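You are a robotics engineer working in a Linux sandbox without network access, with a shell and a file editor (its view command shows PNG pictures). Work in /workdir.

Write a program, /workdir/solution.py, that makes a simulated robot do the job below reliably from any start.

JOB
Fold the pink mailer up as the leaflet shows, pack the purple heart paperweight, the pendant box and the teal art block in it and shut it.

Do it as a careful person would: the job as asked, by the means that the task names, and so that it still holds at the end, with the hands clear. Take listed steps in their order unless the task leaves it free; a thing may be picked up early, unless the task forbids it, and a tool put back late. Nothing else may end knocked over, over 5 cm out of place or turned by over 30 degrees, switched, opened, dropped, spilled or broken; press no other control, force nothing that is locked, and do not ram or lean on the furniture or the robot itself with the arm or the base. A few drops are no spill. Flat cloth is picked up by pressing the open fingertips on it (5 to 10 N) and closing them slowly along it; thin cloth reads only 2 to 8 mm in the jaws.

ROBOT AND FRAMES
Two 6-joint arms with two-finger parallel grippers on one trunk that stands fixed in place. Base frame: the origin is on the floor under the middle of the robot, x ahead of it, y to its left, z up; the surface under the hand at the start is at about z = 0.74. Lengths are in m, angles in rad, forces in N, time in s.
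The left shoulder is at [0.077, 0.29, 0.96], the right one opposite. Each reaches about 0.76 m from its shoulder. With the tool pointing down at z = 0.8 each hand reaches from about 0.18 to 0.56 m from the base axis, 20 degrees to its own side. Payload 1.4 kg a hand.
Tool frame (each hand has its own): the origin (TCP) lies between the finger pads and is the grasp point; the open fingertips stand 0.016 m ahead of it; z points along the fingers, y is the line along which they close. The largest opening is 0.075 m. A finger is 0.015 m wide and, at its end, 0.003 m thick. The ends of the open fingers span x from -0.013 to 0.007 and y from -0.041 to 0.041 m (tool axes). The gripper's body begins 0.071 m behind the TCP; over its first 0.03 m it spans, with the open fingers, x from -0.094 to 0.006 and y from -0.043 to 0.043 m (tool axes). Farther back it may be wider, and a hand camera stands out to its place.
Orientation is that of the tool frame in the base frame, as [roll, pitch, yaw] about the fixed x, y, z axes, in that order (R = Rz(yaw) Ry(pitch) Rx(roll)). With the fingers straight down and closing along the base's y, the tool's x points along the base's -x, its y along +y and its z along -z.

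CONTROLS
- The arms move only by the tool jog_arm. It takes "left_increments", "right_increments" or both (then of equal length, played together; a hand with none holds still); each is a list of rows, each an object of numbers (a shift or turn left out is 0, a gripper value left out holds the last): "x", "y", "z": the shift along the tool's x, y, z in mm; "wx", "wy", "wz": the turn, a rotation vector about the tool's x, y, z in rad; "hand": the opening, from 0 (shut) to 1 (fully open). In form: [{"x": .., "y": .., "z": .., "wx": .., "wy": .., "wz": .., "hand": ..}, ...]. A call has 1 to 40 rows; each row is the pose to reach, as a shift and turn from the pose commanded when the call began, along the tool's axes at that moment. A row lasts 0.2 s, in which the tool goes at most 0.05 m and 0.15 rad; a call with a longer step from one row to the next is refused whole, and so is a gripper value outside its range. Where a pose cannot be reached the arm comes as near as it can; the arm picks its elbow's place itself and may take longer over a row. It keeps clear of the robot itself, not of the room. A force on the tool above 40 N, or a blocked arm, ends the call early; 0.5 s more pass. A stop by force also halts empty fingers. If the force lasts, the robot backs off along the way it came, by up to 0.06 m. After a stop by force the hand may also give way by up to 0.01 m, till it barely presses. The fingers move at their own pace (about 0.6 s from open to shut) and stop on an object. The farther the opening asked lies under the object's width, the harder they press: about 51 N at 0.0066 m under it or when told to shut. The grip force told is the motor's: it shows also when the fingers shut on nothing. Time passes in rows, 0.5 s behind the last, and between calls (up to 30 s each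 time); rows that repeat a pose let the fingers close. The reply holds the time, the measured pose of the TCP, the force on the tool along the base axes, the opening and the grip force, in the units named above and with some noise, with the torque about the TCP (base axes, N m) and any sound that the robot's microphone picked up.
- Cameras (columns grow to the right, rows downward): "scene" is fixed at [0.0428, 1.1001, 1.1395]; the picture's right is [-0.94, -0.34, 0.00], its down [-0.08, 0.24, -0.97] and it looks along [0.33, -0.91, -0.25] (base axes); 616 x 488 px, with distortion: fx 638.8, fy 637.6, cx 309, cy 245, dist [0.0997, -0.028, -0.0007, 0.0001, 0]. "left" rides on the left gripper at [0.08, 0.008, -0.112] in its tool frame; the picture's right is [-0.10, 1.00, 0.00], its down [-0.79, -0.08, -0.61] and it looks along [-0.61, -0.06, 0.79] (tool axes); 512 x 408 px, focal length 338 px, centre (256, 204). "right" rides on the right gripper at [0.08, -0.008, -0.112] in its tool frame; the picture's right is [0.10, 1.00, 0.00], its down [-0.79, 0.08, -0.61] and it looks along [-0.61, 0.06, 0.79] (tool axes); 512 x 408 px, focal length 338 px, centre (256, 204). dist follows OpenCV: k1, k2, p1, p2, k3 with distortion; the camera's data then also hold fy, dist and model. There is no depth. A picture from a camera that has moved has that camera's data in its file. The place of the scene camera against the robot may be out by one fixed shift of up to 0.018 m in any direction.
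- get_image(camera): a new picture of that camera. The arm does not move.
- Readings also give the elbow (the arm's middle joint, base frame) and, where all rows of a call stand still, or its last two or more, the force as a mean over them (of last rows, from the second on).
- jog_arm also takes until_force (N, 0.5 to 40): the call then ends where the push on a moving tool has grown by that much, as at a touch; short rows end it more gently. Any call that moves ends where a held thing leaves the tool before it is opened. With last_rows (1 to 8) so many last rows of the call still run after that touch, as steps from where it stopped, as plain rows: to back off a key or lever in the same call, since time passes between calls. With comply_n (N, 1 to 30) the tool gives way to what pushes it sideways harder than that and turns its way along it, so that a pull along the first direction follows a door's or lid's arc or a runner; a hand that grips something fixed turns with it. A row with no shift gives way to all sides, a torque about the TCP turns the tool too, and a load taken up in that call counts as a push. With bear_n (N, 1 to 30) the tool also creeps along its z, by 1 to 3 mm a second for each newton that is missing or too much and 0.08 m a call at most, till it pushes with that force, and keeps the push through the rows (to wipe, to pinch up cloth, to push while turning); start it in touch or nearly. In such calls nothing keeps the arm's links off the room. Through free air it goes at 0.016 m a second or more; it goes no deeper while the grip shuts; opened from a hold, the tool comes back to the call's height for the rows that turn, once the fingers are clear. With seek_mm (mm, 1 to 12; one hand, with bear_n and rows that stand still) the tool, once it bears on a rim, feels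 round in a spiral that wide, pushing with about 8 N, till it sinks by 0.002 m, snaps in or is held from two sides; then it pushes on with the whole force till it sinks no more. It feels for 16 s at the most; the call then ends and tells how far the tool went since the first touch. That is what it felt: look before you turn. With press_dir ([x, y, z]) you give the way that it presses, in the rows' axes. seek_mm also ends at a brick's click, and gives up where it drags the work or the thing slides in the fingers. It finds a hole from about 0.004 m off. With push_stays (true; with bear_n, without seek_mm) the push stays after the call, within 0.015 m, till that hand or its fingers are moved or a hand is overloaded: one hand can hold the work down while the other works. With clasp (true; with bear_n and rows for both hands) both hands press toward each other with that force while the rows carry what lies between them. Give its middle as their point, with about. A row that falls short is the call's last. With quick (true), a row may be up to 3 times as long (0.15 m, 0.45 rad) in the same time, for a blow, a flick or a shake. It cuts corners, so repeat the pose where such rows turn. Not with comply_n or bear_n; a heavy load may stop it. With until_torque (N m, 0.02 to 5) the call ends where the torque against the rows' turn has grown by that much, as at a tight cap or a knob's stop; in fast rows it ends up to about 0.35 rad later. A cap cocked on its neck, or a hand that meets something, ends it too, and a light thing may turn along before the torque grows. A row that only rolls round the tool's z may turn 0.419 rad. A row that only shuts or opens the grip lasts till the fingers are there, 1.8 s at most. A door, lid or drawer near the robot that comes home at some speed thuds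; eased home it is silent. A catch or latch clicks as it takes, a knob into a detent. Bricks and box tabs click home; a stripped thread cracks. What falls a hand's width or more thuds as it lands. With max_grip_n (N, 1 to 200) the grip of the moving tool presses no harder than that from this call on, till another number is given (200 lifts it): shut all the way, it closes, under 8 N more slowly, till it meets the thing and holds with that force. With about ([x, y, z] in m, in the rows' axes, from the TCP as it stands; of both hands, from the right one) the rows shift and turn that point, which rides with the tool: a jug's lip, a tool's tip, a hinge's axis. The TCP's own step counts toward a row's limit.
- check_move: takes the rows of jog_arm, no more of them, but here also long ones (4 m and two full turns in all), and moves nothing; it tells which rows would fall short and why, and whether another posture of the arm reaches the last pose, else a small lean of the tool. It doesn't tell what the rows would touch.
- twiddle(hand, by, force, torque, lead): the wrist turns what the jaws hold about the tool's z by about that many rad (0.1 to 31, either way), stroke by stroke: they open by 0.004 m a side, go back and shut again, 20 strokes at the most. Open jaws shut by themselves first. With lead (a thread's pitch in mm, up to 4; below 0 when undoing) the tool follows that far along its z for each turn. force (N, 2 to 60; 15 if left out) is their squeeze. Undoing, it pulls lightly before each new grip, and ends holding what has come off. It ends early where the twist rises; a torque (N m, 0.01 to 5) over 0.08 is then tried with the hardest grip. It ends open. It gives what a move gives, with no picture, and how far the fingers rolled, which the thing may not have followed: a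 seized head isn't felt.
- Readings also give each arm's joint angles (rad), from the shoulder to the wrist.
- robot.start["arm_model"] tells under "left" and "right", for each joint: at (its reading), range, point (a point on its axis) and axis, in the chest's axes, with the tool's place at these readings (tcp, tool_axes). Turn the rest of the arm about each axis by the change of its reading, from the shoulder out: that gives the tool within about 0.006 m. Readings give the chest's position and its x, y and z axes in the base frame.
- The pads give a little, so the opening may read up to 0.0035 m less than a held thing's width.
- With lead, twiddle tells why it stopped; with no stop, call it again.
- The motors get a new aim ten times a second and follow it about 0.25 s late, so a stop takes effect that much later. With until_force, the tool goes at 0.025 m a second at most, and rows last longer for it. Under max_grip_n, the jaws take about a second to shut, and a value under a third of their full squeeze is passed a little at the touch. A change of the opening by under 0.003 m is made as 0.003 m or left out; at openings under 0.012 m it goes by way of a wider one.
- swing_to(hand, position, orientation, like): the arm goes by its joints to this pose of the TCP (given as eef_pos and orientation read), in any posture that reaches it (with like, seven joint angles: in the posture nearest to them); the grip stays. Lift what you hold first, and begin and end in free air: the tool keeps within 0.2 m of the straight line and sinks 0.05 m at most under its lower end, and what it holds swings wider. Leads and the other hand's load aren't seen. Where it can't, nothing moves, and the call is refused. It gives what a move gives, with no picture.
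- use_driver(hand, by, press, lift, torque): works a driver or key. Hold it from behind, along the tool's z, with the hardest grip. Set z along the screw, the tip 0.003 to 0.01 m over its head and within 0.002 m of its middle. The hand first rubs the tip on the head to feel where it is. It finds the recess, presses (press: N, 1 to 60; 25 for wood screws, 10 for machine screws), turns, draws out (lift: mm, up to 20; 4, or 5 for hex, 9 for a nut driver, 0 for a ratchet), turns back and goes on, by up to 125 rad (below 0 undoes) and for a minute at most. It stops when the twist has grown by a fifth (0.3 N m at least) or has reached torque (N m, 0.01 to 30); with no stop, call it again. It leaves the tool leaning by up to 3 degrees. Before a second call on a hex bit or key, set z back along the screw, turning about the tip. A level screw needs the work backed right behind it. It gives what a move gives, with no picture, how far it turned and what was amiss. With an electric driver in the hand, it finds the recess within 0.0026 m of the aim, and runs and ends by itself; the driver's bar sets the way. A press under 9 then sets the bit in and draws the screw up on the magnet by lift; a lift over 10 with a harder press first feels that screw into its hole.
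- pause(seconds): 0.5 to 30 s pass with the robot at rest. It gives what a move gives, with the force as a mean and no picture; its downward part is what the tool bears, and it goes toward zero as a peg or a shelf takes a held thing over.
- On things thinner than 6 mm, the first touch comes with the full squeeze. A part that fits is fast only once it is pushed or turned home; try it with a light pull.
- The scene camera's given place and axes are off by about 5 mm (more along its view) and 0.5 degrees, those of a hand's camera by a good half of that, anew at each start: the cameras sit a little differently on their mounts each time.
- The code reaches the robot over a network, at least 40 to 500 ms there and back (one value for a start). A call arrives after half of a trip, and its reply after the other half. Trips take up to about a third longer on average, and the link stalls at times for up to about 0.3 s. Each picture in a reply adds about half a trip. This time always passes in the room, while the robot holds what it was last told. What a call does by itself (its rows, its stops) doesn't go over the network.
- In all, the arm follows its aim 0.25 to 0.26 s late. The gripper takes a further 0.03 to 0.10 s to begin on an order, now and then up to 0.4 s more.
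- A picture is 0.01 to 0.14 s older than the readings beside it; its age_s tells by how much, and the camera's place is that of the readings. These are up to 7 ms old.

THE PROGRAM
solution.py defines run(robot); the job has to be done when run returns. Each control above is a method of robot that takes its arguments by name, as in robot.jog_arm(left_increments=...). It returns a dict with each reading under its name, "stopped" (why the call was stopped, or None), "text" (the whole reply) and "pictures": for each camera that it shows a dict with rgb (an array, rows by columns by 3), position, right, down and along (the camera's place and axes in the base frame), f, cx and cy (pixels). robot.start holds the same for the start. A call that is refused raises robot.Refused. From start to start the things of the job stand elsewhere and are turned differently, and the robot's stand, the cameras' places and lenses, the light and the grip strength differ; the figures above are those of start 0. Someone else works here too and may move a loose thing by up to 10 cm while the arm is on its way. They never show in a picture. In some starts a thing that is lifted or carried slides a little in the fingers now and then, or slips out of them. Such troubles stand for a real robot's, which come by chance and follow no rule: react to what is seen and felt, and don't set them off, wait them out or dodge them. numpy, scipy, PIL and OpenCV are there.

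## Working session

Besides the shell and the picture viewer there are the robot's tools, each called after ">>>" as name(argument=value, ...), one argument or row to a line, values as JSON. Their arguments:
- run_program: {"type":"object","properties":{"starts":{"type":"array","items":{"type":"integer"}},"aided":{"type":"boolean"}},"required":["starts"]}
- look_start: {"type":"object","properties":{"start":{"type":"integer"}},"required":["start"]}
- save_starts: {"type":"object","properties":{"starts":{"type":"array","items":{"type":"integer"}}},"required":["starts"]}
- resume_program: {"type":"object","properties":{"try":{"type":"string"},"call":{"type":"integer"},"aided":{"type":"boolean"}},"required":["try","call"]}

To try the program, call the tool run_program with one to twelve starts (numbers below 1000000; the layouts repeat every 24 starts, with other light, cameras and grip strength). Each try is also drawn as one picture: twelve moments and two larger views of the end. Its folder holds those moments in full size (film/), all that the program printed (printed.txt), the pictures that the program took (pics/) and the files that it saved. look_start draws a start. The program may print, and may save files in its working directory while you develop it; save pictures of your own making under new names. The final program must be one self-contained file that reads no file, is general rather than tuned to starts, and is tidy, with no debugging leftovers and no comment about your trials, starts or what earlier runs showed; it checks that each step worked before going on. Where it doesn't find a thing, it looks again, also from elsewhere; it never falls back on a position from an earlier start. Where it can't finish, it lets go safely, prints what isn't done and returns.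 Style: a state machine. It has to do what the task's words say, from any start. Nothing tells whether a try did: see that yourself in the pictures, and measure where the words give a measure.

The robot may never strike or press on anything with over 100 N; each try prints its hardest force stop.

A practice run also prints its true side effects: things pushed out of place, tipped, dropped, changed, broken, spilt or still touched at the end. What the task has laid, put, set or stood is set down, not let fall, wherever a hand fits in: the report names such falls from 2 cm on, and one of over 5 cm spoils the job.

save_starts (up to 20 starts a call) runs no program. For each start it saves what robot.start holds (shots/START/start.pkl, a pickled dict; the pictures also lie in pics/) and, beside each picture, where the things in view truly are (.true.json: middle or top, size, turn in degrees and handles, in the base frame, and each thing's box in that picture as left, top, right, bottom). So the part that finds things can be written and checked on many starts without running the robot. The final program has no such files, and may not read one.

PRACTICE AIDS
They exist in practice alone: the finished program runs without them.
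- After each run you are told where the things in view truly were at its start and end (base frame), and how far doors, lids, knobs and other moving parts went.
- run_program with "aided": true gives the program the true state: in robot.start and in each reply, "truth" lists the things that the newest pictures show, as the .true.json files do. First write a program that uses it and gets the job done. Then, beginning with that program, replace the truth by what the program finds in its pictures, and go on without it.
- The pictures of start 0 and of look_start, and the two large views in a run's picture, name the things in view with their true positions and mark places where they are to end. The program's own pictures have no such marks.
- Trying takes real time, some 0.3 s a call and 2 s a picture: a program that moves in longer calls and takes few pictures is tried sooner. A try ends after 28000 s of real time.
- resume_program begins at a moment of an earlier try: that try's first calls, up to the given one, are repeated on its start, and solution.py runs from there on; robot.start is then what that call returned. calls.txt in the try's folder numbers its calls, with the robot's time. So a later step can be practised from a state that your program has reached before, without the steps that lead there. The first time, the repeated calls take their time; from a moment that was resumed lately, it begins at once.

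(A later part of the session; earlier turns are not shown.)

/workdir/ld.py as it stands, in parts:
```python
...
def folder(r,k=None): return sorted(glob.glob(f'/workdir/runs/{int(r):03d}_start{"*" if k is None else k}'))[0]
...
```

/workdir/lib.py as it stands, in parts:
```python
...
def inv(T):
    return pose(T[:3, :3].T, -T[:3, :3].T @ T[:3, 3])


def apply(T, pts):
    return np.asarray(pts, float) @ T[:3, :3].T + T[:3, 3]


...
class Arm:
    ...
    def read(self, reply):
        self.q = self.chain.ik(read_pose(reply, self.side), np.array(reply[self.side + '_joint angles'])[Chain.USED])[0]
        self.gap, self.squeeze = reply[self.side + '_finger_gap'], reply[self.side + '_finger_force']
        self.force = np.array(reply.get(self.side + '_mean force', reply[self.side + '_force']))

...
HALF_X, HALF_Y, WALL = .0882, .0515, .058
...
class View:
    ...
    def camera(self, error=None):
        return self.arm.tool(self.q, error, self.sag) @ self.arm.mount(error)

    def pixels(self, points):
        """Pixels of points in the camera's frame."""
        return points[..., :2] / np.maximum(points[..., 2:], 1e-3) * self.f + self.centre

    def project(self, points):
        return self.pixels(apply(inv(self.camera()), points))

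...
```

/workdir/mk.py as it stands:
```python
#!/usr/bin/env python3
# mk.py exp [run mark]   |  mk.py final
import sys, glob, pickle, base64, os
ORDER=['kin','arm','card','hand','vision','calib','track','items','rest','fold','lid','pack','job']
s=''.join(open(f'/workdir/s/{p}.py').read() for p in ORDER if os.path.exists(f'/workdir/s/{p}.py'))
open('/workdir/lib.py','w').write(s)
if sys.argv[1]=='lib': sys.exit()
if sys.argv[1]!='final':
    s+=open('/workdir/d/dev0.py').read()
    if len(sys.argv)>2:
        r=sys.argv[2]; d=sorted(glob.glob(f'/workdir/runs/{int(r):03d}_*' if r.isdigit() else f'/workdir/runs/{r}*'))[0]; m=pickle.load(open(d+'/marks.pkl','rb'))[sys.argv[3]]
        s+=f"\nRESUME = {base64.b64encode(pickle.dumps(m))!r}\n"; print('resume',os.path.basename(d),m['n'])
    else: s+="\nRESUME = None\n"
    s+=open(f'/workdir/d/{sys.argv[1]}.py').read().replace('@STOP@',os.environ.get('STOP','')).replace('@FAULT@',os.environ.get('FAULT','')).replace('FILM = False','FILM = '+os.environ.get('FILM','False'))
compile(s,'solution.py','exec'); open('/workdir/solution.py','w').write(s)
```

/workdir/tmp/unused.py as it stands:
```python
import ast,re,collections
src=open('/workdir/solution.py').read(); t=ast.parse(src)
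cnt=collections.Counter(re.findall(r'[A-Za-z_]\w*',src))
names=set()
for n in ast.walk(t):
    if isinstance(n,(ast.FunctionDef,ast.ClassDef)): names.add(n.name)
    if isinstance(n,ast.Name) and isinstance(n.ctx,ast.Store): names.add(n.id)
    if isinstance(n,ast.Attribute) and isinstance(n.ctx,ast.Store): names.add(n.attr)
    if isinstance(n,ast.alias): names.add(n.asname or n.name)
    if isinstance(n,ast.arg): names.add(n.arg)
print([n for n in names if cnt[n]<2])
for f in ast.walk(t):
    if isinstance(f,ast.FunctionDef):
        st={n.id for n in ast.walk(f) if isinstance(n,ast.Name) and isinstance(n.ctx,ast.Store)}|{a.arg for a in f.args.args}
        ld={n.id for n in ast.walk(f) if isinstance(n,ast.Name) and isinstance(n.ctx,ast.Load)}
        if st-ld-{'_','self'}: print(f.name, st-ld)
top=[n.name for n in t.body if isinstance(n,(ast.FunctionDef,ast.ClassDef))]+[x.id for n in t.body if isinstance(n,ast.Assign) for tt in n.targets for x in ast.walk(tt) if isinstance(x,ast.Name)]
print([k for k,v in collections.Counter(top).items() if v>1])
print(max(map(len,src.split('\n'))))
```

```bash
cd /workdir && grep -n "project\|WALL\b" s/*.py d/*.py ld.py | head -20; cat s/arm.py
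```

```text
s/card.py:7:HALF_X, HALF_Y, WALL = .0882, .0515, .058
s/vision.py:54:    def project(self, points):
ld.py:18:        p=view.project(apply(T,part)); cv2.polylines(im,[cv2.convexHull((p*16).astype('i4'))],True,c,1,cv2.LINE_AA,4); cv2.polylines(im,[cv2.convexHull((p[1::2]*16).astype('i4'))],True,c,1,cv2.LINE_AA,4)
ld.py:21:        cv2.polylines(im,[(view.project(apply(T,slab[len(slab)//2:])).clip(-3000,3000)*16).astype('i4')],True,c,1,cv2.LINE_AA,4)


# ---- The arms ------------------------------------------------------------------------------------

TABLE = 0.74
DOWN = np.diag([-1., 1., -1.])
MOUNT = {'left': pose(rot([-.49651, -.54713, 1.60107]), [.0801, .0078, -.1115]),
         'right': pose(rot([-.53319, -.48349, 1.41522]), [.0801, -.0078, -.1108])}


class Failure(Exception):
    """A step could not be done."""


class Slipped(Failure):
    """What the fingers held has left them."""


class Arm:
    """One arm with the errors of its joints, base and camera mount."""
    SAG = np.array([0, .04, .03, .58, .7, 0]) * DEG
    MASS = np.array([1.25, .85, .46, .35, .55])
    STIFFNESS = np.array([300., 280., 200., 16., 14., 9.])
    SPREAD = np.r_[np.array([.5, .5, .6, 4, 1.8, 1.8]) * DEG,
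                   [.7 * DEG, .7 * DEG, .3 * DEG], [.012, .018, .005],
                   [.5 * DEG] * 3, [.0035] * 3]

    def __init__(self, start, side):
        self.side = side
        self.chain = Chain(start, side)
        self.error = np.zeros(18)
        self.cast = colour_cast(start['pictures'][side])
        self.q = self.chain.at.copy()
        self.aim_q = self.q.copy()
        self.aim = read_pose(start, side)
        self.hand = 1.
        self.read(start)
        self.goal = self.tool()

    def read(self, reply):
        self.q = self.chain.ik(read_pose(reply, self.side), np.array(reply[self.side + '_joint angles'])[Chain.USED])[0]
        self.gap, self.squeeze = reply[self.side + '_finger_gap'], reply[self.side + '_finger_force']
        self.force = np.array(reply.get(self.side + '_mean force', reply[self.side + '_force']))

    def sag(self, q):
        T, points, axes = self.chain.frames(q)
        centres = np.vstack([(points[1:5] + points[2:]) / 2, apply(T, [-.044, 0, -.095])])
        torque = np.zeros(6)
        for j in range(1, 5):
            lever = self.MASS[j - 1:] @ (centres[j - 1:] - points[j])
            torque[j] = 9.81 * (axes[j, 1] * lever[0] - axes[j, 0] * lever[1])
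        return self.SAG * torque

    def base(self, error):
        shoulder = self.chain.point[1]
        R = rot(error[6:9])
        return pose(R, shoulder - R @ shoulder + error[9:12])

    def tool(self, q=None, error=None, sag=None):
        """True pose of the tool at these joint readings."""
        q = self.q if q is None else q
        error = self.error if error is None else error
        sag = self.sag(q) if sag is None else sag
        return self.base(error) @ self.chain.fk(q + error[:6] + sag)

    def mount(self, error=None):
        error = self.error if error is None else error
        return MOUNT[self.side] @ pose(rot(error[12:15]), error[15:18])

    def solve(self, goal, q=None):
        """Joint readings at which the tool truly has this pose, and by how much (m) it falls short."""
        q = self.aim_q if q is None else q
        shift = self.error[:6] + self.sag(q)
        for _ in range(2):
            q = self.chain.ik(inv(self.base(self.error)) @ goal, q, shift)[0]
            shift = self.error[:6] + self.sag(q)
        got = self.tool(q)
        return q, np.linalg.norm(got[:3, 3] - goal[:3, 3]) + .1 * np.linalg.norm(rotvec(got[:3, :3].T @ goal[:3, :3]))

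    def give(self, q, push):
        """How far the joints give way when the fingertips push with this force."""
        T, points, axes = self.chain.frames(q)
        return np.cross(axes, apply(T, [0, 0, .016]) - points) @ push * (1 / self.STIFFNESS + self.SAG)

    def loaded(self):
        """True pose of the tool, with what the links give under the present push."""
        return self.tool(self.q + (self.q - self.aim_q) * self.SAG * self.STIFFNESS)


class Rig:
    """Both arms, moved in true poses."""

    def __init__(self, robot):
        self.robot = robot
        self.arms = {side: Arm(robot.start, side) for side in SIDES}
        self.clicks, self.at_work = 0, ()

    def __getitem__(self, side):
        return self.arms[side]

    def take(self, reply):
        """Note what a reply tells. A call that ends early resets both commanded poses."""
        trouble = reply['stopped'] or next((line for line in reply['text'].splitlines() if 'out of reach' in line), None)
        self.clicks += any('heard' in line and 'click' in line for line in reply['text'].splitlines())
        for arm in self.arms.values():
            arm.read(reply)
            if trouble:
                arm.aim, arm.aim_q, arm.goal = arm.chain.fk(arm.q), arm.q, arm.tool()
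        return trouble

    def pause(self, seconds):
        self.take(self.robot.pause(seconds=seconds))

    def swing(self, side, q):
        """Move through free air to these joints; this also renews the commanded pose."""
        arm = self[side]
        T = arm.chain.fk(q)
        try:
            reply = self.robot.swing_to(hand=side, position=T[:3, 3].tolist(), like=np.insert(q, 2, 0).tolist(),
                                        orientation=Rot.from_matrix(T[:3, :3]).as_euler('xyz').tolist())
        except self.robot.Refused as refusal:
            raise Failure(str(refusal))
        arm.aim, arm.aim_q, arm.goal = T, np.array(q), arm.tool(q)
        trouble = self.take(reply)
        if trouble:
            raise Failure(trouble)

    def renew(self):
        """After a stop the commanded poses are known only roughly: command the present ones."""
        for side, arm in self.arms.items():
            with suppress(Failure):
                self.swing(side, arm.q)

    def shortened(self, rows):
        """The same rows, equal in number for both arms, with the long ones cut up."""
        result, last = {side: [] for side in rows}, {side: self[side].aim_q for side in rows}
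        for k in range(max(len(steps) for steps in rows.values())):
            goals = {side: steps[min(k, len(steps) - 1)] for side, steps in rows.items()}
            parts = 1
            for side, (q, _, _) in goals.items():
                fk = self[side].chain.fk
                step = inv(fk(last[side])) @ fk(last[side] + (q - last[side]) / 10)
                parts = max(parts, 1 + int(10 * max(np.linalg.norm(step[:3, 3]) / .04, np.linalg.norm(rotvec(step[:3, :3])) / .125)))
            for side, (q, hand, goal) in goals.items():
                result[side] += [(last[side] + (q - last[side]) * (n + 1) / parts, hand, goal) for n in range(parts)]
                last[side] = q
        return result

    def play(self, rows, **options):
        """Play rows of (joints, opening, true pose) for one or both arms."""
        rows, self.at_work = self.shortened(rows), tuple(rows)
        for first in range(0, len(next(iter(rows.values()))), 40):
            call = {}
            for side, steps in rows.items():
                back = inv(self[side].aim)
                call[side + '_increments'] = []
                for q, hand, _ in steps[first:first + 40]:
                    step = back @ self[side].chain.fk(q)
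                    values = np.r_[step[:3, 3] * 1000, rotvec(step[:3, :3]), hand]
                    call[side + '_increments'].append(dict(zip(('x', 'y', 'z', 'wx', 'wy', 'wz', 'hand'), values.tolist())))
            try:
                reply = self.robot.jog_arm(**call, **options)
            except self.robot.Refused as refusal:
                raise Failure(str(refusal))
            for side, steps in rows.items():
                arm = self[side]
                arm.aim_q, arm.hand, arm.goal = steps[first:first + 40][-1]
                arm.aim = arm.chain.fk(arm.aim_q)
            trouble = self.take(reply)
            if trouble:
                self.renew()
                raise Slipped(trouble) if 'left the tool' in trouble else Failure(trouble)
```

```bash
cd /workdir && sed -n 40,66p s/vision.py; sed -n 1,16p ld.py; sed -n 1,12p s/card.py; grep -n "\.project" tmp/*.py d/*.py | wc -l
```

```text
    def free(self):
        """Where the camera sees past its own gripper."""
        mask = np.ones(self.bright.shape, 'u1')
        for part in [PALM] + [(FINGER + [0, self.gap / 2, 0]) * [1, sign, 1] for sign in (1, -1)]:
            cv2.fillConvexPoly(mask, cv2.convexHull(self.pixels(apply(inv(self.arm.mount()), part)).astype('i4')), 0)
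        return cv2.erode(mask, np.ones((5, 5))) > 0

    def camera(self, error=None):
        return self.arm.tool(self.q, error, self.sag) @ self.arm.mount(error)

    def pixels(self, points):
        """Pixels of points in the camera's frame."""
        return points[..., :2] / np.maximum(points[..., 2:], 1e-3) * self.f + self.centre

    def project(self, points):
        return self.pixels(apply(inv(self.camera()), points))

    def from_above(self, image, height=0.):
        """An image of this view, laid out on the table's grid as it would lie at this height."""
        local = apply(inv(self.camera()), GRID + height * UP)
        return (sample(image.astype('f4'), self.pixels(local)) * (local[..., 2] > .05)).astype('f4')


def sample(image, pixels, outside=0.):
    return map_coordinates(image, [pixels[..., 1], pixels[..., 0]], order=1, cval=outside, output=float)


# load a try: views with the arm state of that moment
import sys,glob,pickle; sys.path.insert(0,'/workdir')
from lib import *
from tools_mont import mont
def folder(r,k=None): return sorted(glob.glob(f'/workdir/runs/{int(r):03d}_start{"*" if k is None else k}'))[0]
class Try:
    def __init__(s,r,k=None):
        s.d=folder(r,k); s.log=pickle.load(open(s.d+'/log.pkl','rb')); s.marks=pickle.load(open(s.d+'/marks.pkl','rb')); s.start=next(iter(s.marks.values()))['start']
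        s.pics={rep['n']:(k['camera'],rep) for n,k,rep in s.log[1:] if n=='get_image'}
    def where(s,w,cams=SIDES): return [n for n,(c,r) in s.pics.items() if w in r['where'] and c in cams]
    def view(s,n):
        c,rep=s.pics[n]; arm=Arm(s.start,c); arm.__dict__.update(rep['arms'][c]); return View(rep['pictures'][c],arm)
    def bgr(s,n): c,rep=s.pics[n]; return np.ascontiguousarray(rep['pictures'][c]['rgb'][...,::-1])
    def truth(s,n): return {t['name']:t for t in s.pics[n][1].get('truth',[])}
    def mailer(s,n): return Mailer(*s.pics[n][1]['belief'])
def outline(im,view,item,T,c):


# ---- The model of the mailer ---------------------------------------------------------------------

# The mailer's frame: origin under the middle of its floor, x along the long side, y towards the lid.
THICK = .003
HALF_X, HALF_Y, WALL = .0882, .0515, .058


def mirrored(points):
    return [(-x, y) for x, y in reversed(points)]

5
```

```bash
cd /workdir && cat > tmp/t2.py <<'EOF'
from tmp.ed import *
sub('vision','''    def project(self, points):
        return self.pixels(apply(inv(self.camera()), points))

''','')
sub('card','HALF_X, HALF_Y, WALL = .0882, .0515, .058','HALF_X, HALF_Y = .0882, .0515')
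s=open('/workdir/ld.py').read().replace("def folder(","View.project=lambda self,points: self.pixels(apply(inv(self.camera()), points))\ndef folder(",1); open('/workdir/ld.py','w').write(s)
EOF
./py tmp/t2.py; ./py mk.py final; ./py tmp/unused.py; ./py mk.py j1
```

```text
['__getitem__']
[]
177
```

>>> run_program(
  starts=[408,409,410,411,412,413,414,415,416,417,418,419],
  aided=true,
)

```text
start 408: the program ran to its end; ended at 1161 s after 607 calls; force stops 0; side effects: none; picture: runs/094_start408/film.png
truly, at the start (base frame, m): pink mailer middle [0.405, -0.06, 0.741], turned -68.0 degrees; purple heart paperweight middle [0.484, 0.293, 0.748], turned 101.0 degrees; pink mailer inside top [0.408, -0.058, 0.743], turned -68.0 degrees; pendant box middle [0.691, 0.121, 0.748], turned 87.0 degrees; teal art block middle [0.436, -0.408, 0.748], turned 35.0 degrees; pink mailer right front ear middle [0.371, -0.189, 0.741], turned to -0.0 degrees (shut 90.0, open 0.0); pink mailer front wall middle [0.33, -0.089, 0.741], turned to 0.0 degrees (shut 90.0, open 0.0); pink mailer right outer wall middle [0.448, -0.169, 0.741], turned to -0.0 degrees (shut 90.0, open 0.0); pink mailer right wall top middle [0.46, -0.199, 0.741], turned to -0.0 degrees (shut 90.0, open 0.0); pink mailer right inner wall middle [0.472, -0.228, 0.741], turned to -0.0 degrees (shut 90.0, open 0.0); pink mailer left inner wall middle [0.337, 0.109, 0.741], turned to -0.0 degrees (shut 90.0, open 0.0); pink mailer left wall top middle [0.349, 0.08, 0.741], turned to -0.0 degrees (shut 90.0, open 0.0); pink mailer right back ear middle [0.518, -0.13, 0.741], turned to 0.0 degrees (shut 90.0, open 0.0); pink mailer left outer wall middle [0.361, 0.05, 0.741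], turned to -0.0 degrees (shut 90.0, open 0.0); pink mailer back wall middle [0.479, -0.03, 0.741], turned to -0.0 degrees (shut 90.0, open 0.0); pink mailer left front ear middle [0.291, 0.011, 0.741], turned to -0.0 degrees (shut 90.0, open 0.0)
truly, at the end (base frame, m): pink mailer left wall top middle [0.412, 0.081, 0.799], turned to 94.0 degrees (shut 90.0, open 0.0); pink mailer right wall top middle [0.408, -0.09, 0.799], turned to 94.8 degrees (shut 90.0, open 0.0); pink mailer left outer wall middle [0.412, 0.084, 0.771], turned to 89.5 degrees (shut 90.0, open 0.0); pink mailer left lid wing middle [0.413, 0.07, 0.776], turned to 97.2 degrees (shut 90.0, open 0.0); pink mailer left inner wall middle [0.412, 0.077, 0.771], turned to 85.3 degrees (shut 90.0, open 0.0); pink mailer right outer wall middle [0.408, -0.093, 0.771], turned to 89.5 degrees (shut 90.0, open 0.0); pink mailer right lid wing middle [0.41, -0.079, 0.776], turned to 97.1 degrees (shut 90.0, open 0.0); pink mailer right inner wall middle [0.409, -0.086, 0.771], turned to 84.4 degrees (shut 90.0, open 0.0); pink mailer lid middle [0.411, -0.004, 0.797], turned to 91.5 degrees (shut 90.0, open 0.0); pink mailer front wall middle [0.358, -0.003, 0.77], turned to 89.2 degrees (shut 90.0, open 0.0); pink mailer tuck flap middle [0.361, -0.003, 0.769], turned to 88.1 degrees (shut 90.0, open 0.0); pink mailer back wall middle [0.461, -0.005, 0.771], turned to 91.2 degrees (shut 90.0, open 0.0); mailer leaflet middle [0.659, -0.443, 0.873], turned -105.0 degrees
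truly, parts that move: pink mailer right front ear turns from 90 (shut) to 0 (open) degrees: -0 at the start, -24.3 to 158.8 on the way, 89.4 at the end; pink mailer front wall turns from 90 (shut) to 0 (open) degrees: 0 at the start, 0 to 145.1 on the way, 89.2 at the end; pink mailer right outer wall turns from 90 (shut) to 0 (open) degrees: -0 at the start, -0.1 to 90.4 on the way, 89.5 at the end; pink mailer right wall top turns from 90 (shut) to 0 (open) degrees: -0 at the start, -0 to 95.1 on the way, 94.8 at the end; pink mailer right inner wall turns from 90 (shut) to 0 (open) degrees: -0 at the start, -0 to 110.1 on the way, 84.4 at the end; pink mailer left inner wall turns from 90 (shut) to 0 (open) degrees: -0 at the start, -0 to 110.3 on the way, 85.3 at the end; pink mailer left wall top turns from 90 (shut) to 0 (open) degrees: -0 at the start, -0 to 95.1 on the way, 94 at the end; pink mailer right back ear turns from 90 (shut) to 0 (open) degrees: 0 at the start, 0 to 148.5 on the way, 89.5 at the end
Trying to move the pendant box out of the way: the pendant box is not between the fingers
The mailer is folded, packed and shut.

start 409: the program ran to its end; ended at 1325 s after 686 calls; force stops 0; side effects: none; picture: runs/094_start409/film.png
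truly, at the start (base frame, m): pink mailer middle [0.47, -0.022, 0.741], turned -97.0 degrees; purple heart paperweight middle [0.373, 0.234, 0.748], turned 162.0 degrees; pink mailer inside top [0.474, -0.023, 0.743], turned -97.0 degrees; pendant box middle [0.624, 0.162, 0.748], turned 97.0 degrees; teal art block middle [0.36, -0.284, 0.748], turned 119.0 degrees; gold paste cup middle [0.41, 0.49, 0.768], turned -40.0 degrees; small riser cup middle [0.41, 0.575, 0.76], turned -90.0 degrees; silver paste cup middle [0.493, 0.575, 0.768], turned 10.0 degrees; small riser cup middle [0.493, 0.49, 0.76], turned -20.0 degrees; pink mailer right front ear middle [0.378, -0.119, 0.741], turned to -0.0 degrees (shut 90.0, open 0.0); pink mailer front wall middle [0.39, -0.012, 0.741], turned to 0.0 degrees (shut 90.0, open 0.0); red paste cup middle [0.576, 0.49, 0.768], turned -90.0 degrees; small riser cup middle [0.576, 0.575, 0.76], turned 50.0 degrees; pink mailer right outer wall middle [0.455, -0.139, 0.741], turned to -0.0 degrees (shut 90.0, open 0.0); pink mailer right wall top middle [0.451, -0.171, 0.741], turned to -0.0 degrees (shut 90.0, open 0.0); pink mailer left front ear middle [0.405, 0.094, 0.741], turned to -0.0 degrees (shut 90.0, open 0.0)
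truly, at the end (base frame, m): pink mailer left wall top middle [0.418, 0.078, 0.799], turned to 92.9 degrees (shut 90.0, open 0.0); pink mailer right wall top middle [0.416, -0.093, 0.799], turned to 94.8 degrees (shut 90.0, open 0.0); pink mailer left outer wall middle [0.418, 0.081, 0.771], turned to 89.5 degrees (shut 90.0, open 0.0); pink mailer left lid wing middle [0.419, 0.067, 0.776], turned to 97.3 degrees (shut 90.0, open 0.0); pink mailer right outer wall middle [0.416, -0.096, 0.771], turned to 89.5 degrees (shut 90.0, open 0.0); pink mailer right lid wing middle [0.418, -0.081, 0.776], turned to 98.4 degrees (shut 90.0, open 0.0); pink mailer left inner wall middle [0.418, 0.074, 0.771], turned to 86.4 degrees (shut 90.0, open 0.0); pink mailer right inner wall middle [0.416, -0.089, 0.771], turned to 84.4 degrees (shut 90.0, open 0.0); pink mailer lid middle [0.418, -0.008, 0.797], turned to 91.5 degrees (shut 90.0, open 0.0); pink mailer front wall middle [0.365, -0.007, 0.77], turned to 89.3 degrees (shut 90.0, open 0.0); pink mailer tuck flap middle [0.368, -0.007, 0.769], turned to 88.0 degrees (shut 90.0, open 0.0); pink mailer back wall middle [0.468, -0.008, 0.771], turned to 91.2 degrees (shut 90.0, open 0.0)
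truly, parts that move: pink mailer right front ear turns from 90 (shut) to 0 (open) degrees: -0 at the start, -21.6 to 158.2 on the way, 89.4 at the end; pink mailer front wall turns from 90 (shut) to 0 (open) degrees: 0 at the start, 0 to 144.1 on the way, 89.3 at the end; pink mailer right outer wall turns from 90 (shut) to 0 (open) degrees: -0 at the start, -0.1 to 90.3 on the way, 89.5 at the end; pink mailer right wall top turns from 90 (shut) to 0 (open) degrees: -0 at the start, -0 to 95.2 on the way, 94.8 at the end; pink mailer left front ear turns from 90 (shut) to 0 (open) degrees: -0 at the start, -21.6 to 156.9 on the way, 89.4 at the end; pink mailer right inner wall turns from 90 (shut) to 0 (open) degrees: -0 at the start, -0 to 110.3 on the way, 84.4 at the end; pink mailer left outer wall turns from 90 (shut) to 0 (open) degrees: -0 at the start, -0.1 to 90 on the way, 89.5 at the end; pink mailer right back ear turns from 90 (shut) to 0 (open) degrees: 0 at the start, 0 to 145.1 on the way, 89.5 at the end
STOP 467 pack.carry._dsd.set_down stopped in row 5 (right hand): the force on the tool changed by as much as was asked; the 
STOP 471 pack.carry._dsd.set_down stopped in row 5 (right hand): the force on the tool changed by as much as was asked; the 
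STOP 475 pack.carry._dsd.set_down stopped in row 5 (right hand): the force on the tool changed by as much as was asked; the 
STOP 478 pack.carry._dsd.set_down stopped in row 5 (right hand): the force on the tool changed by as much as was asked; the 
The mailer is folded, packed and shut.

start 410: the program ran to its end; ended at 1218 s after 539 calls; force stops 0; side effects: none; picture: runs/094_start410/film.png
truly, at the start (base frame, m): pink mailer middle [0.328, -0.011, 0.741], turned -105.0 degrees; purple heart paperweight middle [0.401, 0.273, 0.748], turned 40.0 degrees; pink mailer inside top [0.332, -0.012, 0.743], turned -105.0 degrees; pendant box middle [0.573, 0.104, 0.748], turned -58.0 degrees; teal art block middle [0.355, -0.29, 0.748], turned -56.0 degrees; pink mailer left front ear middle [0.279, 0.112, 0.741], turned to -0.0 degrees (shut 90.0, open 0.0); pink mailer right back ear middle [0.378, -0.135, 0.741], turned to 0.0 degrees (shut 90.0, open 0.0); pink mailer left outer wall middle [0.358, 0.102, 0.741], turned to -0.0 degrees (shut 90.0, open 0.0); pink mailer left wall top middle [0.366, 0.134, 0.741], turned to -0.0 degrees (shut 90.0, open 0.0); pink mailer right wall top middle [0.291, -0.156, 0.741], turned to -0.0 degrees (shut 90.0, open 0.0); pink mailer right inner wall middle [0.283, -0.187, 0.741], turned to -0.0 degrees (shut 90.0, open 0.0); pink mailer right outer wall middle [0.299, -0.125, 0.741], turned to -0.0 degrees (shut 90.0, open 0.0); pink mailer left inner wall middle [0.374, 0.164, 0.741], turned to -0.0 degrees (shut 90.0, open 0.0); pink mailer right lid wing middle [0.458, -0.147, 0.741], turned to 0.0 degrees (shut 90.0, open 0.0); pink mailer front wall middle [0.251, 0.009, 0.741],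 turned to 0.0 degrees (shut 90.0, open 0.0); pink mailer left back ear middle [0.432, 0.073, 0.741], turned to 0.0 degrees (shut 90.0, open 0.0)
truly, at the end (base frame, m): pink mailer left wall top middle [0.435, 0.083, 0.799], turned to 93.6 degrees (shut 90.0, open 0.0); pink mailer right wall top middle [0.421, -0.087, 0.799], turned to 94.8 degrees (shut 90.0, open 0.0); pink mailer left lid wing middle [0.435, 0.072, 0.776], turned to 98.2 degrees (shut 90.0, open 0.0); pink mailer left outer wall middle [0.435, 0.087, 0.771], turned to 89.5 degrees (shut 90.0, open 0.0); pink mailer left inner wall middle [0.434, 0.079, 0.771], turned to 85.7 degrees (shut 90.0, open 0.0); pink mailer right outer wall middle [0.421, -0.09, 0.771], turned to 89.5 degrees (shut 90.0, open 0.0); pink mailer right lid wing middle [0.423, -0.076, 0.776], turned to 97.9 degrees (shut 90.0, open 0.0); pink mailer right inner wall middle [0.422, -0.083, 0.771], turned to 84.5 degrees (shut 90.0, open 0.0); pink mailer lid middle [0.428, -0.002, 0.797], turned to 91.4 degrees (shut 90.0, open 0.0); pink mailer front wall middle [0.376, 0.002, 0.77], turned to 89.2 degrees (shut 90.0, open 0.0); pink mailer tuck flap middle [0.379, 0.002, 0.769], turned to 88.1 degrees (shut 90.0, open 0.0); pink mailer back wall middle [0.479, -0.006, 0.771], turned to 91.2 degrees (shut 90.0, open 0.0); mailer leaflet middle [0.548, -0.483, 0.873], turned -96.0 degrees; red paste cup middle [0.476, 0.49, 0.768], turned -90.0 degrees; alcohol dropper middle [0.559, 0.49, 0.789], turned -90.0 degrees
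truly, parts that move: pink mailer left front ear turns from 90 (shut) to 0 (open) degrees: -0 at the start, -21.7 to 158.2 on the way, 89.4 at the end; pink mailer right back ear turns from 90 (shut) to 0 (open) degrees: 0 at the start, -0.1 to 150.2 on the way, 89.5 at the end; pink mailer left outer wall turns from 90 (shut) to 0 (open) degrees: -0 at the start, -0.1 to 90.1 on the way, 89.5 at the end; pink mailer left wall top turns from 90 (shut) to 0 (open) degrees: -0 at the start, -0 to 95.2 on the way, 93.6 at the end; pink mailer right wall top turns from 90 (shut) to 0 (open) degrees: -0 at the start, -0 to 95.2 on the way, 94.8 at the end; pink mailer right inner wall turns from 90 (shut) to 0 (open) degrees: -0 at the start, -0 to 112.9 on the way, 84.5 at the end; pink mailer right outer wall turns from 90 (shut) to 0 (open) degrees: -0 at the start, -0.1 to 90.4 on the way, 89.5 at the end; pink mailer left inner wall turns from 90 (shut) to 0 (open) degrees: -0 at the start, -0 to 110.4 on the way, 85.7 at the end
STOP 311 lock_side.side_wall.seat stopped in row 4 (right hand): the force on the tool changed by as much as was asked; the 
The mailer is folded, packed and shut.

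start 411: the program ran to its end; ended at 1083 s after 568 calls; force stops 0; side effects: none; picture: runs/094_start411/film.png
truly, at the start (base frame, m): pink mailer middle [0.361, 0.044, 0.741], turned -92.0 degrees; purple heart paperweight middle [0.343, 0.293, 0.748], turned 135.0 degrees; pink mailer inside top [0.365, 0.044, 0.743], turned -92.0 degrees; pendant box middle [0.487, 0.288, 0.748], turned 123.0 degrees; teal art block middle [0.431, -0.193, 0.748], turned 40.0 degrees; pink mailer left inner wall middle [0.367, 0.225, 0.741], turned to -0.0 degrees (shut 90.0, open 0.0); pink mailer left wall top middle [0.366, 0.193, 0.741], turned to -0.0 degrees (shut 90.0, open 0.0); pink mailer left front ear middle [0.285, 0.154, 0.741], turned to -0.0 degrees (shut 90.0, open 0.0); pink mailer left outer wall middle [0.365, 0.161, 0.741], turned to -0.0 degrees (shut 90.0, open 0.0); pink mailer right front ear middle [0.279, -0.061, 0.741], turned to -0.0 degrees (shut 90.0, open 0.0); pink mailer right outer wall middle [0.357, -0.074, 0.741], turned to -0.0 degrees (shut 90.0, open 0.0); pink mailer right wall top middle [0.356, -0.106, 0.741], turned to -0.0 degrees (shut 90.0, open 0.0); pink mailer left back ear middle [0.443, 0.149, 0.741], turned to 0.0 degrees (shut 90.0, open 0.0); pink mailer right inner wall middle [0.355, -0.138, 0.741], turned to -0.0 degrees (shut 90.0, open 0.0); pink mailer front wall middle [0.281, 0.046, 0.741], turned to 0.0 degrees (shut 90.0, open 0.0); pink mailer right back ear middle [0.437, -0.066, 0.741], turned to 0.0 degrees (shut 90.0, open 0.0)
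truly, at the end (base frame, m): pink mailer right wall top middle [0.412, -0.09, 0.799], turned to 94.0 degrees (shut 90.0, open 0.0); pink mailer left wall top middle [0.417, 0.081, 0.799], turned to 94.5 degrees (shut 90.0, open 0.0); pink mailer right outer wall middle [0.412, -0.093, 0.771], turned to 89.5 degrees (shut 90.0, open 0.0); pink mailer left outer wall middle [0.417, 0.084, 0.771], turned to 89.5 degrees (shut 90.0, open 0.0); pink mailer left lid wing middle [0.418, 0.07, 0.776], turned to 96.9 degrees (shut 90.0, open 0.0); pink mailer right lid wing middle [0.413, -0.079, 0.776], turned to 98.1 degrees (shut 90.0, open 0.0); pink mailer left inner wall middle [0.417, 0.077, 0.771], turned to 84.8 degrees (shut 90.0, open 0.0); pink mailer right inner wall middle [0.412, -0.086, 0.771], turned to 85.3 degrees (shut 90.0, open 0.0); pink mailer lid middle [0.415, -0.004, 0.797], turned to 91.4 degrees (shut 90.0, open 0.0); pink mailer front wall middle [0.363, -0.003, 0.77], turned to 89.2 degrees (shut 90.0, open 0.0); pink mailer tuck flap middle [0.366, -0.003, 0.769], turned to 88.1 degrees (shut 90.0, open 0.0); pink mailer back wall middle [0.466, -0.006, 0.771], turned to 91.2 degrees (shut 90.0, open 0.0); mailer leaflet middle [0.678, -0.399, 0.873], turned -104.0 degrees; red paste cup middle [0.526, 0.49, 0.768], turned -90.0 degrees
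truly, parts that move: pink mailer left inner wall turns from 90 (shut) to 0 (open) degrees: -0 at the start, -0 to 110.8 on the way, 84.8 at the end; pink mailer left wall top turns from 90 (shut) to 0 (open) degrees: -0 at the start, -0 to 95.2 on the way, 94.5 at the end; pink mailer left front ear turns from 90 (shut) to 0 (open) degrees: -0 at the start, -19.5 to 158.2 on the way, 89.4 at the end; pink mailer left outer wall turns from 90 (shut) to 0 (open) degrees: -0 at the start, -0 to 90.5 on the way, 89.5 at the end; pink mailer right front ear turns from 90 (shut) to 0 (open) degrees: -0 at the start, -19.5 to 158.9 on the way, 89.4 at the end; pink mailer right outer wall turns from 90 (shut) to 0 (open) degrees: -0 at the start, -0 to 90.4 on the way, 89.5 at the end; pink mailer right wall top turns from 90 (shut) to 0 (open) degrees: -0 at the start, -0 to 95.2 on the way, 94 at the end; pink mailer left back ear turns from 90 (shut) to 0 (open) degrees: 0 at the start, 0 to 163.6 on the way, 89.5 at the end
STOP 304 lock_side.side_wall.roll stopped in row 19 (right hand): the held thing left the tool; the commanded pose is now th
The mailer is folded, packed and shut.

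start 412: the program ran to its end; ended at 1037 s after 506 calls; force stops 0; side effects: none; picture: runs/094_start412/film.png
truly, at the start (base frame, m): pink mailer middle [0.383, -0.062, 0.741], turned -97.0 degrees; purple heart paperweight middle [0.485, 0.204, 0.748], turned 97.0 degrees; pink mailer inside top [0.387, -0.062, 0.743], turned -97.0 degrees; pendant box middle [0.628, 0.203, 0.748], turned -27.0 degrees; teal art block middle [0.348, -0.322, 0.748], turned -87.0 degrees; gold paste cup middle [0.31, 0.49, 0.768], turned -40.0 degrees; silver paste cup middle [0.393, 0.575, 0.768], turned 10.0 degrees; small riser cup middle [0.393, 0.49, 0.76], turned -20.0 degrees; small riser cup middle [0.31, 0.575, 0.76], turned -90.0 degrees; pink mailer right front ear middle [0.291, -0.158, 0.741], turned to -0.0 degrees (shut 90.0, open 0.0); pink mailer front wall middle [0.303, -0.051, 0.741], turned to 0.0 degrees (shut 90.0, open 0.0); red paste cup middle [0.476, 0.49, 0.768], turned -90.0 degrees; pink mailer right outer wall middle [0.368, -0.178, 0.741], turned to -0.0 degrees (shut 90.0, open 0.0); pink mailer right wall top middle [0.364, -0.21, 0.741], turned to -0.0 degrees (shut 90.0, open 0.0); small riser cup middle [0.476, 0.575, 0.76], turned 50.0 degrees; pink mailer right inner wall middle [0.36, -0.241, 0.741], turned to -0.0 degrees (shut 90.0, open 0.0)
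truly, at the end (base frame, m): pink mailer middle [0.426, -0.011, 0.741], turned -91.0 degrees; pink mailer right wall top middle [0.424, -0.096, 0.799], turned to 94.8 degrees (shut 90.0, open 0.0); pink mailer left wall top middle [0.428, 0.074, 0.799], turned to 94.3 degrees (shut 90.0, open 0.0); pink mailer right outer wall middle [0.424, -0.1, 0.771], turned to 89.5 degrees (shut 90.0, open 0.0); pink mailer left outer wall middle [0.428, 0.077, 0.771], turned to 89.5 degrees (shut 90.0, open 0.0); pink mailer right lid wing middle [0.425, -0.086, 0.776], turned to 97.2 degrees (shut 90.0, open 0.0); pink mailer left lid wing middle [0.429, 0.063, 0.776], turned to 98.2 degrees (shut 90.0, open 0.0); pink mailer left inner wall middle [0.428, 0.07, 0.771], turned to 85.0 degrees (shut 90.0, open 0.0); pink mailer right inner wall middle [0.424, -0.093, 0.771], turned to 84.4 degrees (shut 90.0, open 0.0); pink mailer lid middle [0.426, -0.011, 0.797], turned to 91.5 degrees (shut 90.0, open 0.0); pink mailer front wall middle [0.374, -0.01, 0.77], turned to 89.2 degrees (shut 90.0, open 0.0); pink mailer tuck flap middle [0.377, -0.01, 0.769], turned to 88.1 degrees (shut 90.0, open 0.0); pink mailer back wall middle [0.477, -0.012, 0.771], turned to 91.2 degrees (shut 90.0, open 0.0); gold paste cup middle [0.31, 0.49, 0.768], turned -40.0 degrees; mailer leaflet middle [0.625, -0.426, 0.873], turned -103.0 degrees; alcohol dropper middle [0.559, 0.49, 0.789], turned -90.0 degrees
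truly, parts that move: pink mailer right front ear turns from 90 (shut) to 0 (open) degrees: -0 at the start, -20.2 to 159.3 on the way, 89.5 at the end; pink mailer front wall turns from 90 (shut) to 0 (open) degrees: 0 at the start, 0 to 143.6 on the way, 89.2 at the end; pink mailer right outer wall turns from 90 (shut) to 0 (open) degrees: -0 at the start, -0 to 90.3 on the way, 89.5 at the end; pink mailer right wall top turns from 90 (shut) to 0 (open) degrees: -0 at the start, -0 to 95.3 on the way, 94.8 at the end; pink mailer right inner wall turns from 90 (shut) to 0 (open) degrees: -0 at the start, -0 to 110.1 on the way, 84.4 at the end; pink mailer right back ear turns from 90 (shut) to 0 (open) degrees: 0 at the start, -0.1 to 148.1 on the way, 89.5 at the end; pink mailer back wall turns from 90 (shut) to 0 (open) degrees: -0 at the start, -0.1 to 91.3 on the way, 91.2 at the end; pink mailer left front ear turns from 90 (shut) to 0 (open) degrees: -0 at the start, -20.2 to 158 on the way, 89.4 at the end
The mailer is folded, packed and shut.

start 413: the program ran to its end; ended at 78 s after 79 calls; force stops 0; side effects: none; picture: runs/094_start413/film.png
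truly, at the start (base frame, m): pink mailer middle [0.28, 0.03, 0.741], turned -96.0 degrees; purple heart paperweight middle [0.25, 0.289, 0.748], turned 17.0 degrees; pink mailer inside top [0.284, 0.029, 0.743], turned -96.0 degrees; pendant box middle [0.528, 0.16, 0.748], turned -102.0 degrees; teal art block middle [0.398, -0.298, 0.748], turned -91.0 degrees; pink mailer right back ear middle [0.347, -0.086, 0.741], turned to 0.0 degrees (shut 90.0, open 0.0); pink mailer right outer wall middle [0.268, -0.087, 0.741], turned to -0.0 degrees (shut 90.0, open 0.0); pink mailer right wall top middle [0.264, -0.119, 0.741], turned to -0.0 degrees (shut 90.0, open 0.0); pink mailer right inner wall middle [0.261, -0.151, 0.741], turned to -0.0 degrees (shut 90.0, open 0.0); pink mailer right lid wing middle [0.428, -0.085, 0.741], turned to 0.0 degrees (shut 90.0, open 0.0); pink mailer back wall middle [0.361, 0.021, 0.741], turned to -0.0 degrees (shut 90.0, open 0.0); pink mailer right front ear middle [0.19, -0.069, 0.741], turned to -0.0 degrees (shut 90.0, open 0.0); pink mailer left outer wall middle [0.293, 0.146, 0.741], turned to -0.0 degrees (shut 90.0, open 0.0); pink mailer left wall top middle [0.297, 0.179, 0.741], turned to -0.0 degrees (shut 90.0, open 0.0); pink mailer lid middle [0.439, 0.012, 0.741], turned to -0.0 degrees (shut 90.0, open 0.0); pink mailer left inner wall middle [0.3, 0.21, 0.741], turned to -0.0 degrees (shut 90.0, open 0.0)
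truly, at the end (base frame, m): pink mailer middle [0.28, 0.03, 0.741], turned -96.0 degrees; purple heart paperweight middle [0.25, 0.289, 0.748], turned 17.0 degrees; pink mailer inside top [0.284, 0.029, 0.743], turned -96.0 degrees; pendant box middle [0.528, 0.16, 0.748], turned -102.0 degrees; teal art block middle [0.398, -0.298, 0.748], turned -91.0 degrees; gold paste cup middle [0.31, 0.49, 0.768], turned -40.0 degrees; pink mailer left inner wall middle [0.3, 0.21, 0.741], turned to -0.0 degrees (shut 90.0, open 0.0); pink mailer left wall top middle [0.297, 0.179, 0.741], turned to -0.0 degrees (shut 90.0, open 0.0); pink mailer right inner wall middle [0.261, -0.151, 0.741], turned to -0.0 degrees (shut 90.0, open 0.0); pink mailer left outer wall middle [0.293, 0.146, 0.741], turned to -0.0 degrees (shut 90.0, open 0.0); red paste cup middle [0.476, 0.49, 0.768], turned -90.0 degrees; pink mailer left front ear middle [0.213, 0.145, 0.741], turned to -0.0 degrees (shut 90.0, open 0.0); pink mailer right wall top middle [0.264, -0.119, 0.741], turned to -0.0 degrees (shut 90.0, open 0.0); pink mailer left back ear middle [0.371, 0.128, 0.741], turned to 0.0 degrees (shut 90.0, open 0.0); pink mailer right outer wall middle [0.268, -0.087, 0.741], turned to -0.0 degrees (shut 90.0, open 0.0); mailer leaflet middle [0.6, -0.401, 0.873], turned -101.0 degrees
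truly, parts that move: pink mailer right back ear turns from 90 (shut) to 0 (open) degrees: 0 at the start, 0 to 0 on the way, 0 at the end; pink mailer right outer wall turns from 90 (shut) to 0 (open) degrees: -0 at the start, -0 to -0 on the way, -0 at the end; pink mailer right wall top turns from 90 (shut) to 0 (open) degrees: -0 at the start, -0 to -0 on the way, -0 at the end; pink mailer right inner wall turns from 90 (shut) to 0 (open) degrees: -0 at the start, -0 to -0 on the way, -0 at the end; pink mailer right lid wing turns from 90 (shut) to 0 (open) degrees: 0 at the start, 0 to 0 on the way, 0 at the end; pink mailer back wall turns from 90 (shut) to 0 (open) degrees: -0 at the start, -0 to -0 on the way, -0 at the end; pink mailer right front ear turns from 90 (shut) to 0 (open) degrees: -0 at the start, -0 to -0 on the way, -0 at the end; pink mailer left outer wall turns from 90 (shut) to 0 (open) degrees: -0 at the start, -0 to -0 on the way, -0 at the end
Trying to find the mailer: the left camera does not find the flat mailer
Trying to find the mailer: the left camera does not find the flat mailer
Trying to find the mailer: the left camera does not find the flat mailer
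Stopped: could not find the mailer. Not done: stand the front wall up; fold the left back ear in; stand the back wall up; fold the right back ear in; fold the right front ear in; fold the left front ear in; roll the right side wall over; roll the left side wall over; pack the three things; fold the right wing in; fold the left wing in; fold the tuck flap; tuck the lid in; press the lid home

start 414: the program ran to its end; ended at 975 s after 521 calls; force stops 0; side effects: none; picture: runs/094_start414/film.png
truly, at the start (base frame, m): pink mailer middle [0.459, -0.013, 0.741], turned -82.0 degrees; purple heart paperweight middle [0.541, 0.265, 0.748], turned -6.0 degrees; pink mailer inside top [0.463, -0.012, 0.743], turned -82.0 degrees; pendant box middle [0.59, 0.194, 0.748], turned -89.0 degrees; teal art block middle [0.386, -0.339, 0.748], turned 132.0 degrees; gold paste cup middle [0.41, 0.49, 0.768], turned -40.0 degrees; small riser cup middle [0.41, 0.575, 0.76], turned -90.0 degrees; silver paste cup middle [0.493, 0.575, 0.768], turned 10.0 degrees; pink mailer right front ear middle [0.397, -0.131, 0.741], turned to -0.0 degrees (shut 90.0, open 0.0); small riser cup middle [0.493, 0.49, 0.76], turned -20.0 degrees; pink mailer front wall middle [0.38, -0.025, 0.741], turned to 0.0 degrees (shut 90.0, open 0.0); pink mailer right outer wall middle [0.476, -0.129, 0.741], turned to -0.0 degrees (shut 90.0, open 0.0); pink mailer right wall top middle [0.481, -0.161, 0.741], turned to -0.0 degrees (shut 90.0, open 0.0); pink mailer right inner wall middle [0.486, -0.192, 0.741], turned to -0.0 degrees (shut 90.0, open 0.0); pink mailer left front ear middle [0.365, 0.082, 0.741], turned to -0.0 degrees (shut 90.0, open 0.0);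 red paste cup middle [0.576, 0.49, 0.768], turned -90.0 degrees
truly, at the end (base frame, m): pink mailer left wall top middle [0.418, 0.085, 0.799], turned to 93.7 degrees (shut 90.0, open 0.0); pink mailer right wall top middle [0.419, -0.085, 0.799], turned to 94.8 degrees (shut 90.0, open 0.0); pink mailer left outer wall middle [0.418, 0.088, 0.771], turned to 89.5 degrees (shut 90.0, open 0.0); pink mailer left lid wing middle [0.419, 0.074, 0.776], turned to 97.3 degrees (shut 90.0, open 0.0); pink mailer left inner wall middle [0.418, 0.081, 0.771], turned to 85.5 degrees (shut 90.0, open 0.0); pink mailer right outer wall middle [0.419, -0.089, 0.771], turned to 89.5 degrees (shut 90.0, open 0.0); pink mailer right lid wing middle [0.42, -0.074, 0.776], turned to 98.1 degrees (shut 90.0, open 0.0); pink mailer right inner wall middle [0.419, -0.082, 0.771], turned to 84.4 degrees (shut 90.0, open 0.0); pink mailer lid middle [0.419, 0.0, 0.797], turned to 91.5 degrees (shut 90.0, open 0.0); pink mailer front wall middle [0.367, 0.0, 0.77], turned to 89.2 degrees (shut 90.0, open 0.0); pink mailer tuck flap middle [0.37, 0.0, 0.769], turned to 88.1 degrees (shut 90.0, open 0.0); pink mailer back wall middle [0.47, 0.0, 0.771], turned to 91.2 degrees (shut 90.0, open 0.0); gold paste cup middle [0.41, 0.49, 0.768], turned -40.0 degrees; small riser cup middle [0.493, 0.49, 0.76], turned -20.0 degrees
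truly, parts that move: pink mailer right front ear turns from 90 (shut) to 0 (open) degrees: -0 at the start, -21.3 to 157.7 on the way, 89.4 at the end; pink mailer front wall turns from 90 (shut) to 0 (open) degrees: 0 at the start, 0 to 144 on the way, 89.2 at the end; pink mailer right outer wall turns from 90 (shut) to 0 (open) degrees: -0 at the start, -0.1 to 90.4 on the way, 89.5 at the end; pink mailer right wall top turns from 90 (shut) to 0 (open) degrees: -0 at the start, -0 to 95.2 on the way, 94.8 at the end; pink mailer right inner wall turns from 90 (shut) to 0 (open) degrees: -0 at the start, -0 to 112.2 on the way, 84.4 at the end; pink mailer left front ear turns from 90 (shut) to 0 (open) degrees: -0 at the start, -21.3 to 159.3 on the way, 89.4 at the end; pink mailer right back ear turns from 90 (shut) to 0 (open) degrees: 0 at the start, 0 to 150.5 on the way, 89.4 at the end; pink mailer left outer wall turns from 90 (shut) to 0 (open) degrees: -0 at the start, -0.1 to 90 on the way, 89.5 at the end
The mailer is folded, packed and shut.

start 415: the program ran to its end; ended at 980 s after 476 calls; force stops 0; side effects: none; picture: runs/094_start415/film.png
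truly, at the start (base frame, m): pink mailer middle [0.345, -0.086, 0.741], turned -71.0 degrees; purple heart paperweight middle [0.322, 0.239, 0.748], turned 148.0 degrees; pink mailer inside top [0.349, -0.085, 0.743], turned -71.0 degrees; pendant box middle [0.508, 0.232, 0.748], turned -10.0 degrees; teal art block middle [0.313, -0.304, 0.748], turned -143.0 degrees; pink mailer right outer wall middle [0.383, -0.197, 0.741], turned to -0.0 degrees (shut 90.0, open 0.0); pink mailer right front ear middle [0.305, -0.213, 0.741], turned to -0.0 degrees (shut 90.0, open 0.0); pink mailer right wall top middle [0.394, -0.228, 0.741], turned to -0.0 degrees (shut 90.0, open 0.0); pink mailer right inner wall middle [0.404, -0.257, 0.741], turned to -0.0 degrees (shut 90.0, open 0.0); pink mailer right back ear middle [0.455, -0.162, 0.741], turned to 0.0 degrees (shut 90.0, open 0.0); pink mailer front wall middle [0.269, -0.112, 0.741], turned to 0.0 degrees (shut 90.0, open 0.0); pink mailer left inner wall middle [0.286, 0.086, 0.741], turned to -0.0 degrees (shut 90.0, open 0.0); pink mailer left back ear middle [0.385, 0.041, 0.741], turned to 0.0 degrees (shut 90.0, open 0.0); pink mailer left wall top middle [0.296, 0.056, 0.741], turned to -0.0 degrees (shut 90.0, open 0.0); pink mailer back wall middle [0.421, -0.06, 0.741], turned to -0.0 degrees (shut 90.0, open 0.0); pink mailer left lid wing middle [0.464, 0.059, 0.741], turned to 0.0 degrees (shut 90.0, open 0.0)
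truly, at the end (base frame, m): pink mailer left wall top middle [0.432, 0.088, 0.799], turned to 94.1 degrees (shut 90.0, open 0.0); pink mailer right wall top middle [0.44, -0.082, 0.799], turned to 94.9 degrees (shut 90.0, open 0.0); pink mailer left outer wall middle [0.432, 0.091, 0.771], turned to 89.5 degrees (shut 90.0, open 0.0); pink mailer left lid wing middle [0.434, 0.077, 0.776], turned to 97.5 degrees (shut 90.0, open 0.0); pink mailer left inner wall middle [0.433, 0.084, 0.771], turned to 85.2 degrees (shut 90.0, open 0.0); pink mailer right outer wall middle [0.44, -0.086, 0.771], turned to 89.5 degrees (shut 90.0, open 0.0); pink mailer right lid wing middle [0.441, -0.071, 0.776], turned to 97.6 degrees (shut 90.0, open 0.0); pink mailer right inner wall middle [0.44, -0.079, 0.771], turned to 84.4 degrees (shut 90.0, open 0.0); pink mailer lid middle [0.437, 0.003, 0.797], turned to 91.5 degrees (shut 90.0, open 0.0); pink mailer front wall middle [0.384, 0.0, 0.77], turned to 89.2 degrees (shut 90.0, open 0.0); pink mailer tuck flap middle [0.387, 0.001, 0.769], turned to 88.1 degrees (shut 90.0, open 0.0); pink mailer back wall middle [0.487, 0.005, 0.771], turned to 91.2 degrees (shut 90.0, open 0.0); gold paste cup middle [0.31, 0.44, 0.768], turned -40.0 degrees; small riser cup middle [0.393, 0.44, 0.76], turned -20.0 degrees; red paste cup middle [0.476, 0.44, 0.768], turned -90.0 degrees; alcohol dropper middle [0.559, 0.44, 0.789], turned -90.0 degrees
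truly, parts that move: pink mailer right outer wall turns from 90 (shut) to 0 (open) degrees: -0 at the start, -0 to 90.4 on the way, 89.5 at the end; pink mailer right front ear turns from 90 (shut) to 0 (open) degrees: -0 at the start, -20.8 to 158 on the way, 89.4 at the end; pink mailer right wall top turns from 90 (shut) to 0 (open) degrees: -0 at the start, -0 to 95.1 on the way, 94.9 at the end; pink mailer right inner wall turns from 90 (shut) to 0 (open) degrees: -0 at the start, -0 to 110.6 on the way, 84.4 at the end; pink mailer right back ear turns from 90 (shut) to 0 (open) degrees: 0 at the start, 0 to 152.1 on the way, 89.4 at the end; pink mailer front wall turns from 90 (shut) to 0 (open) degrees: 0 at the start, 0 to 143.8 on the way, 89.2 at the end; pink mailer left inner wall turns from 90 (shut) to 0 (open) degrees: -0 at the start, -0 to 110.6 on the way, 85.2 at the end; pink mailer left back ear turns from 90 (shut) to 0 (open) degrees: 0 at the start, -0.1 to 166.4 on the way, 89.5 at the end
STOP 82 set_aside.carry._dsd.set_down stopped in row 4 (left hand): the force on the tool changed by as much as was asked; the c
The mailer is folded, packed and shut.

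start 416: the program ran to its end; ended at 989 s after 505 calls; force stops 0; side effects: none; picture: runs/094_start416/film.png
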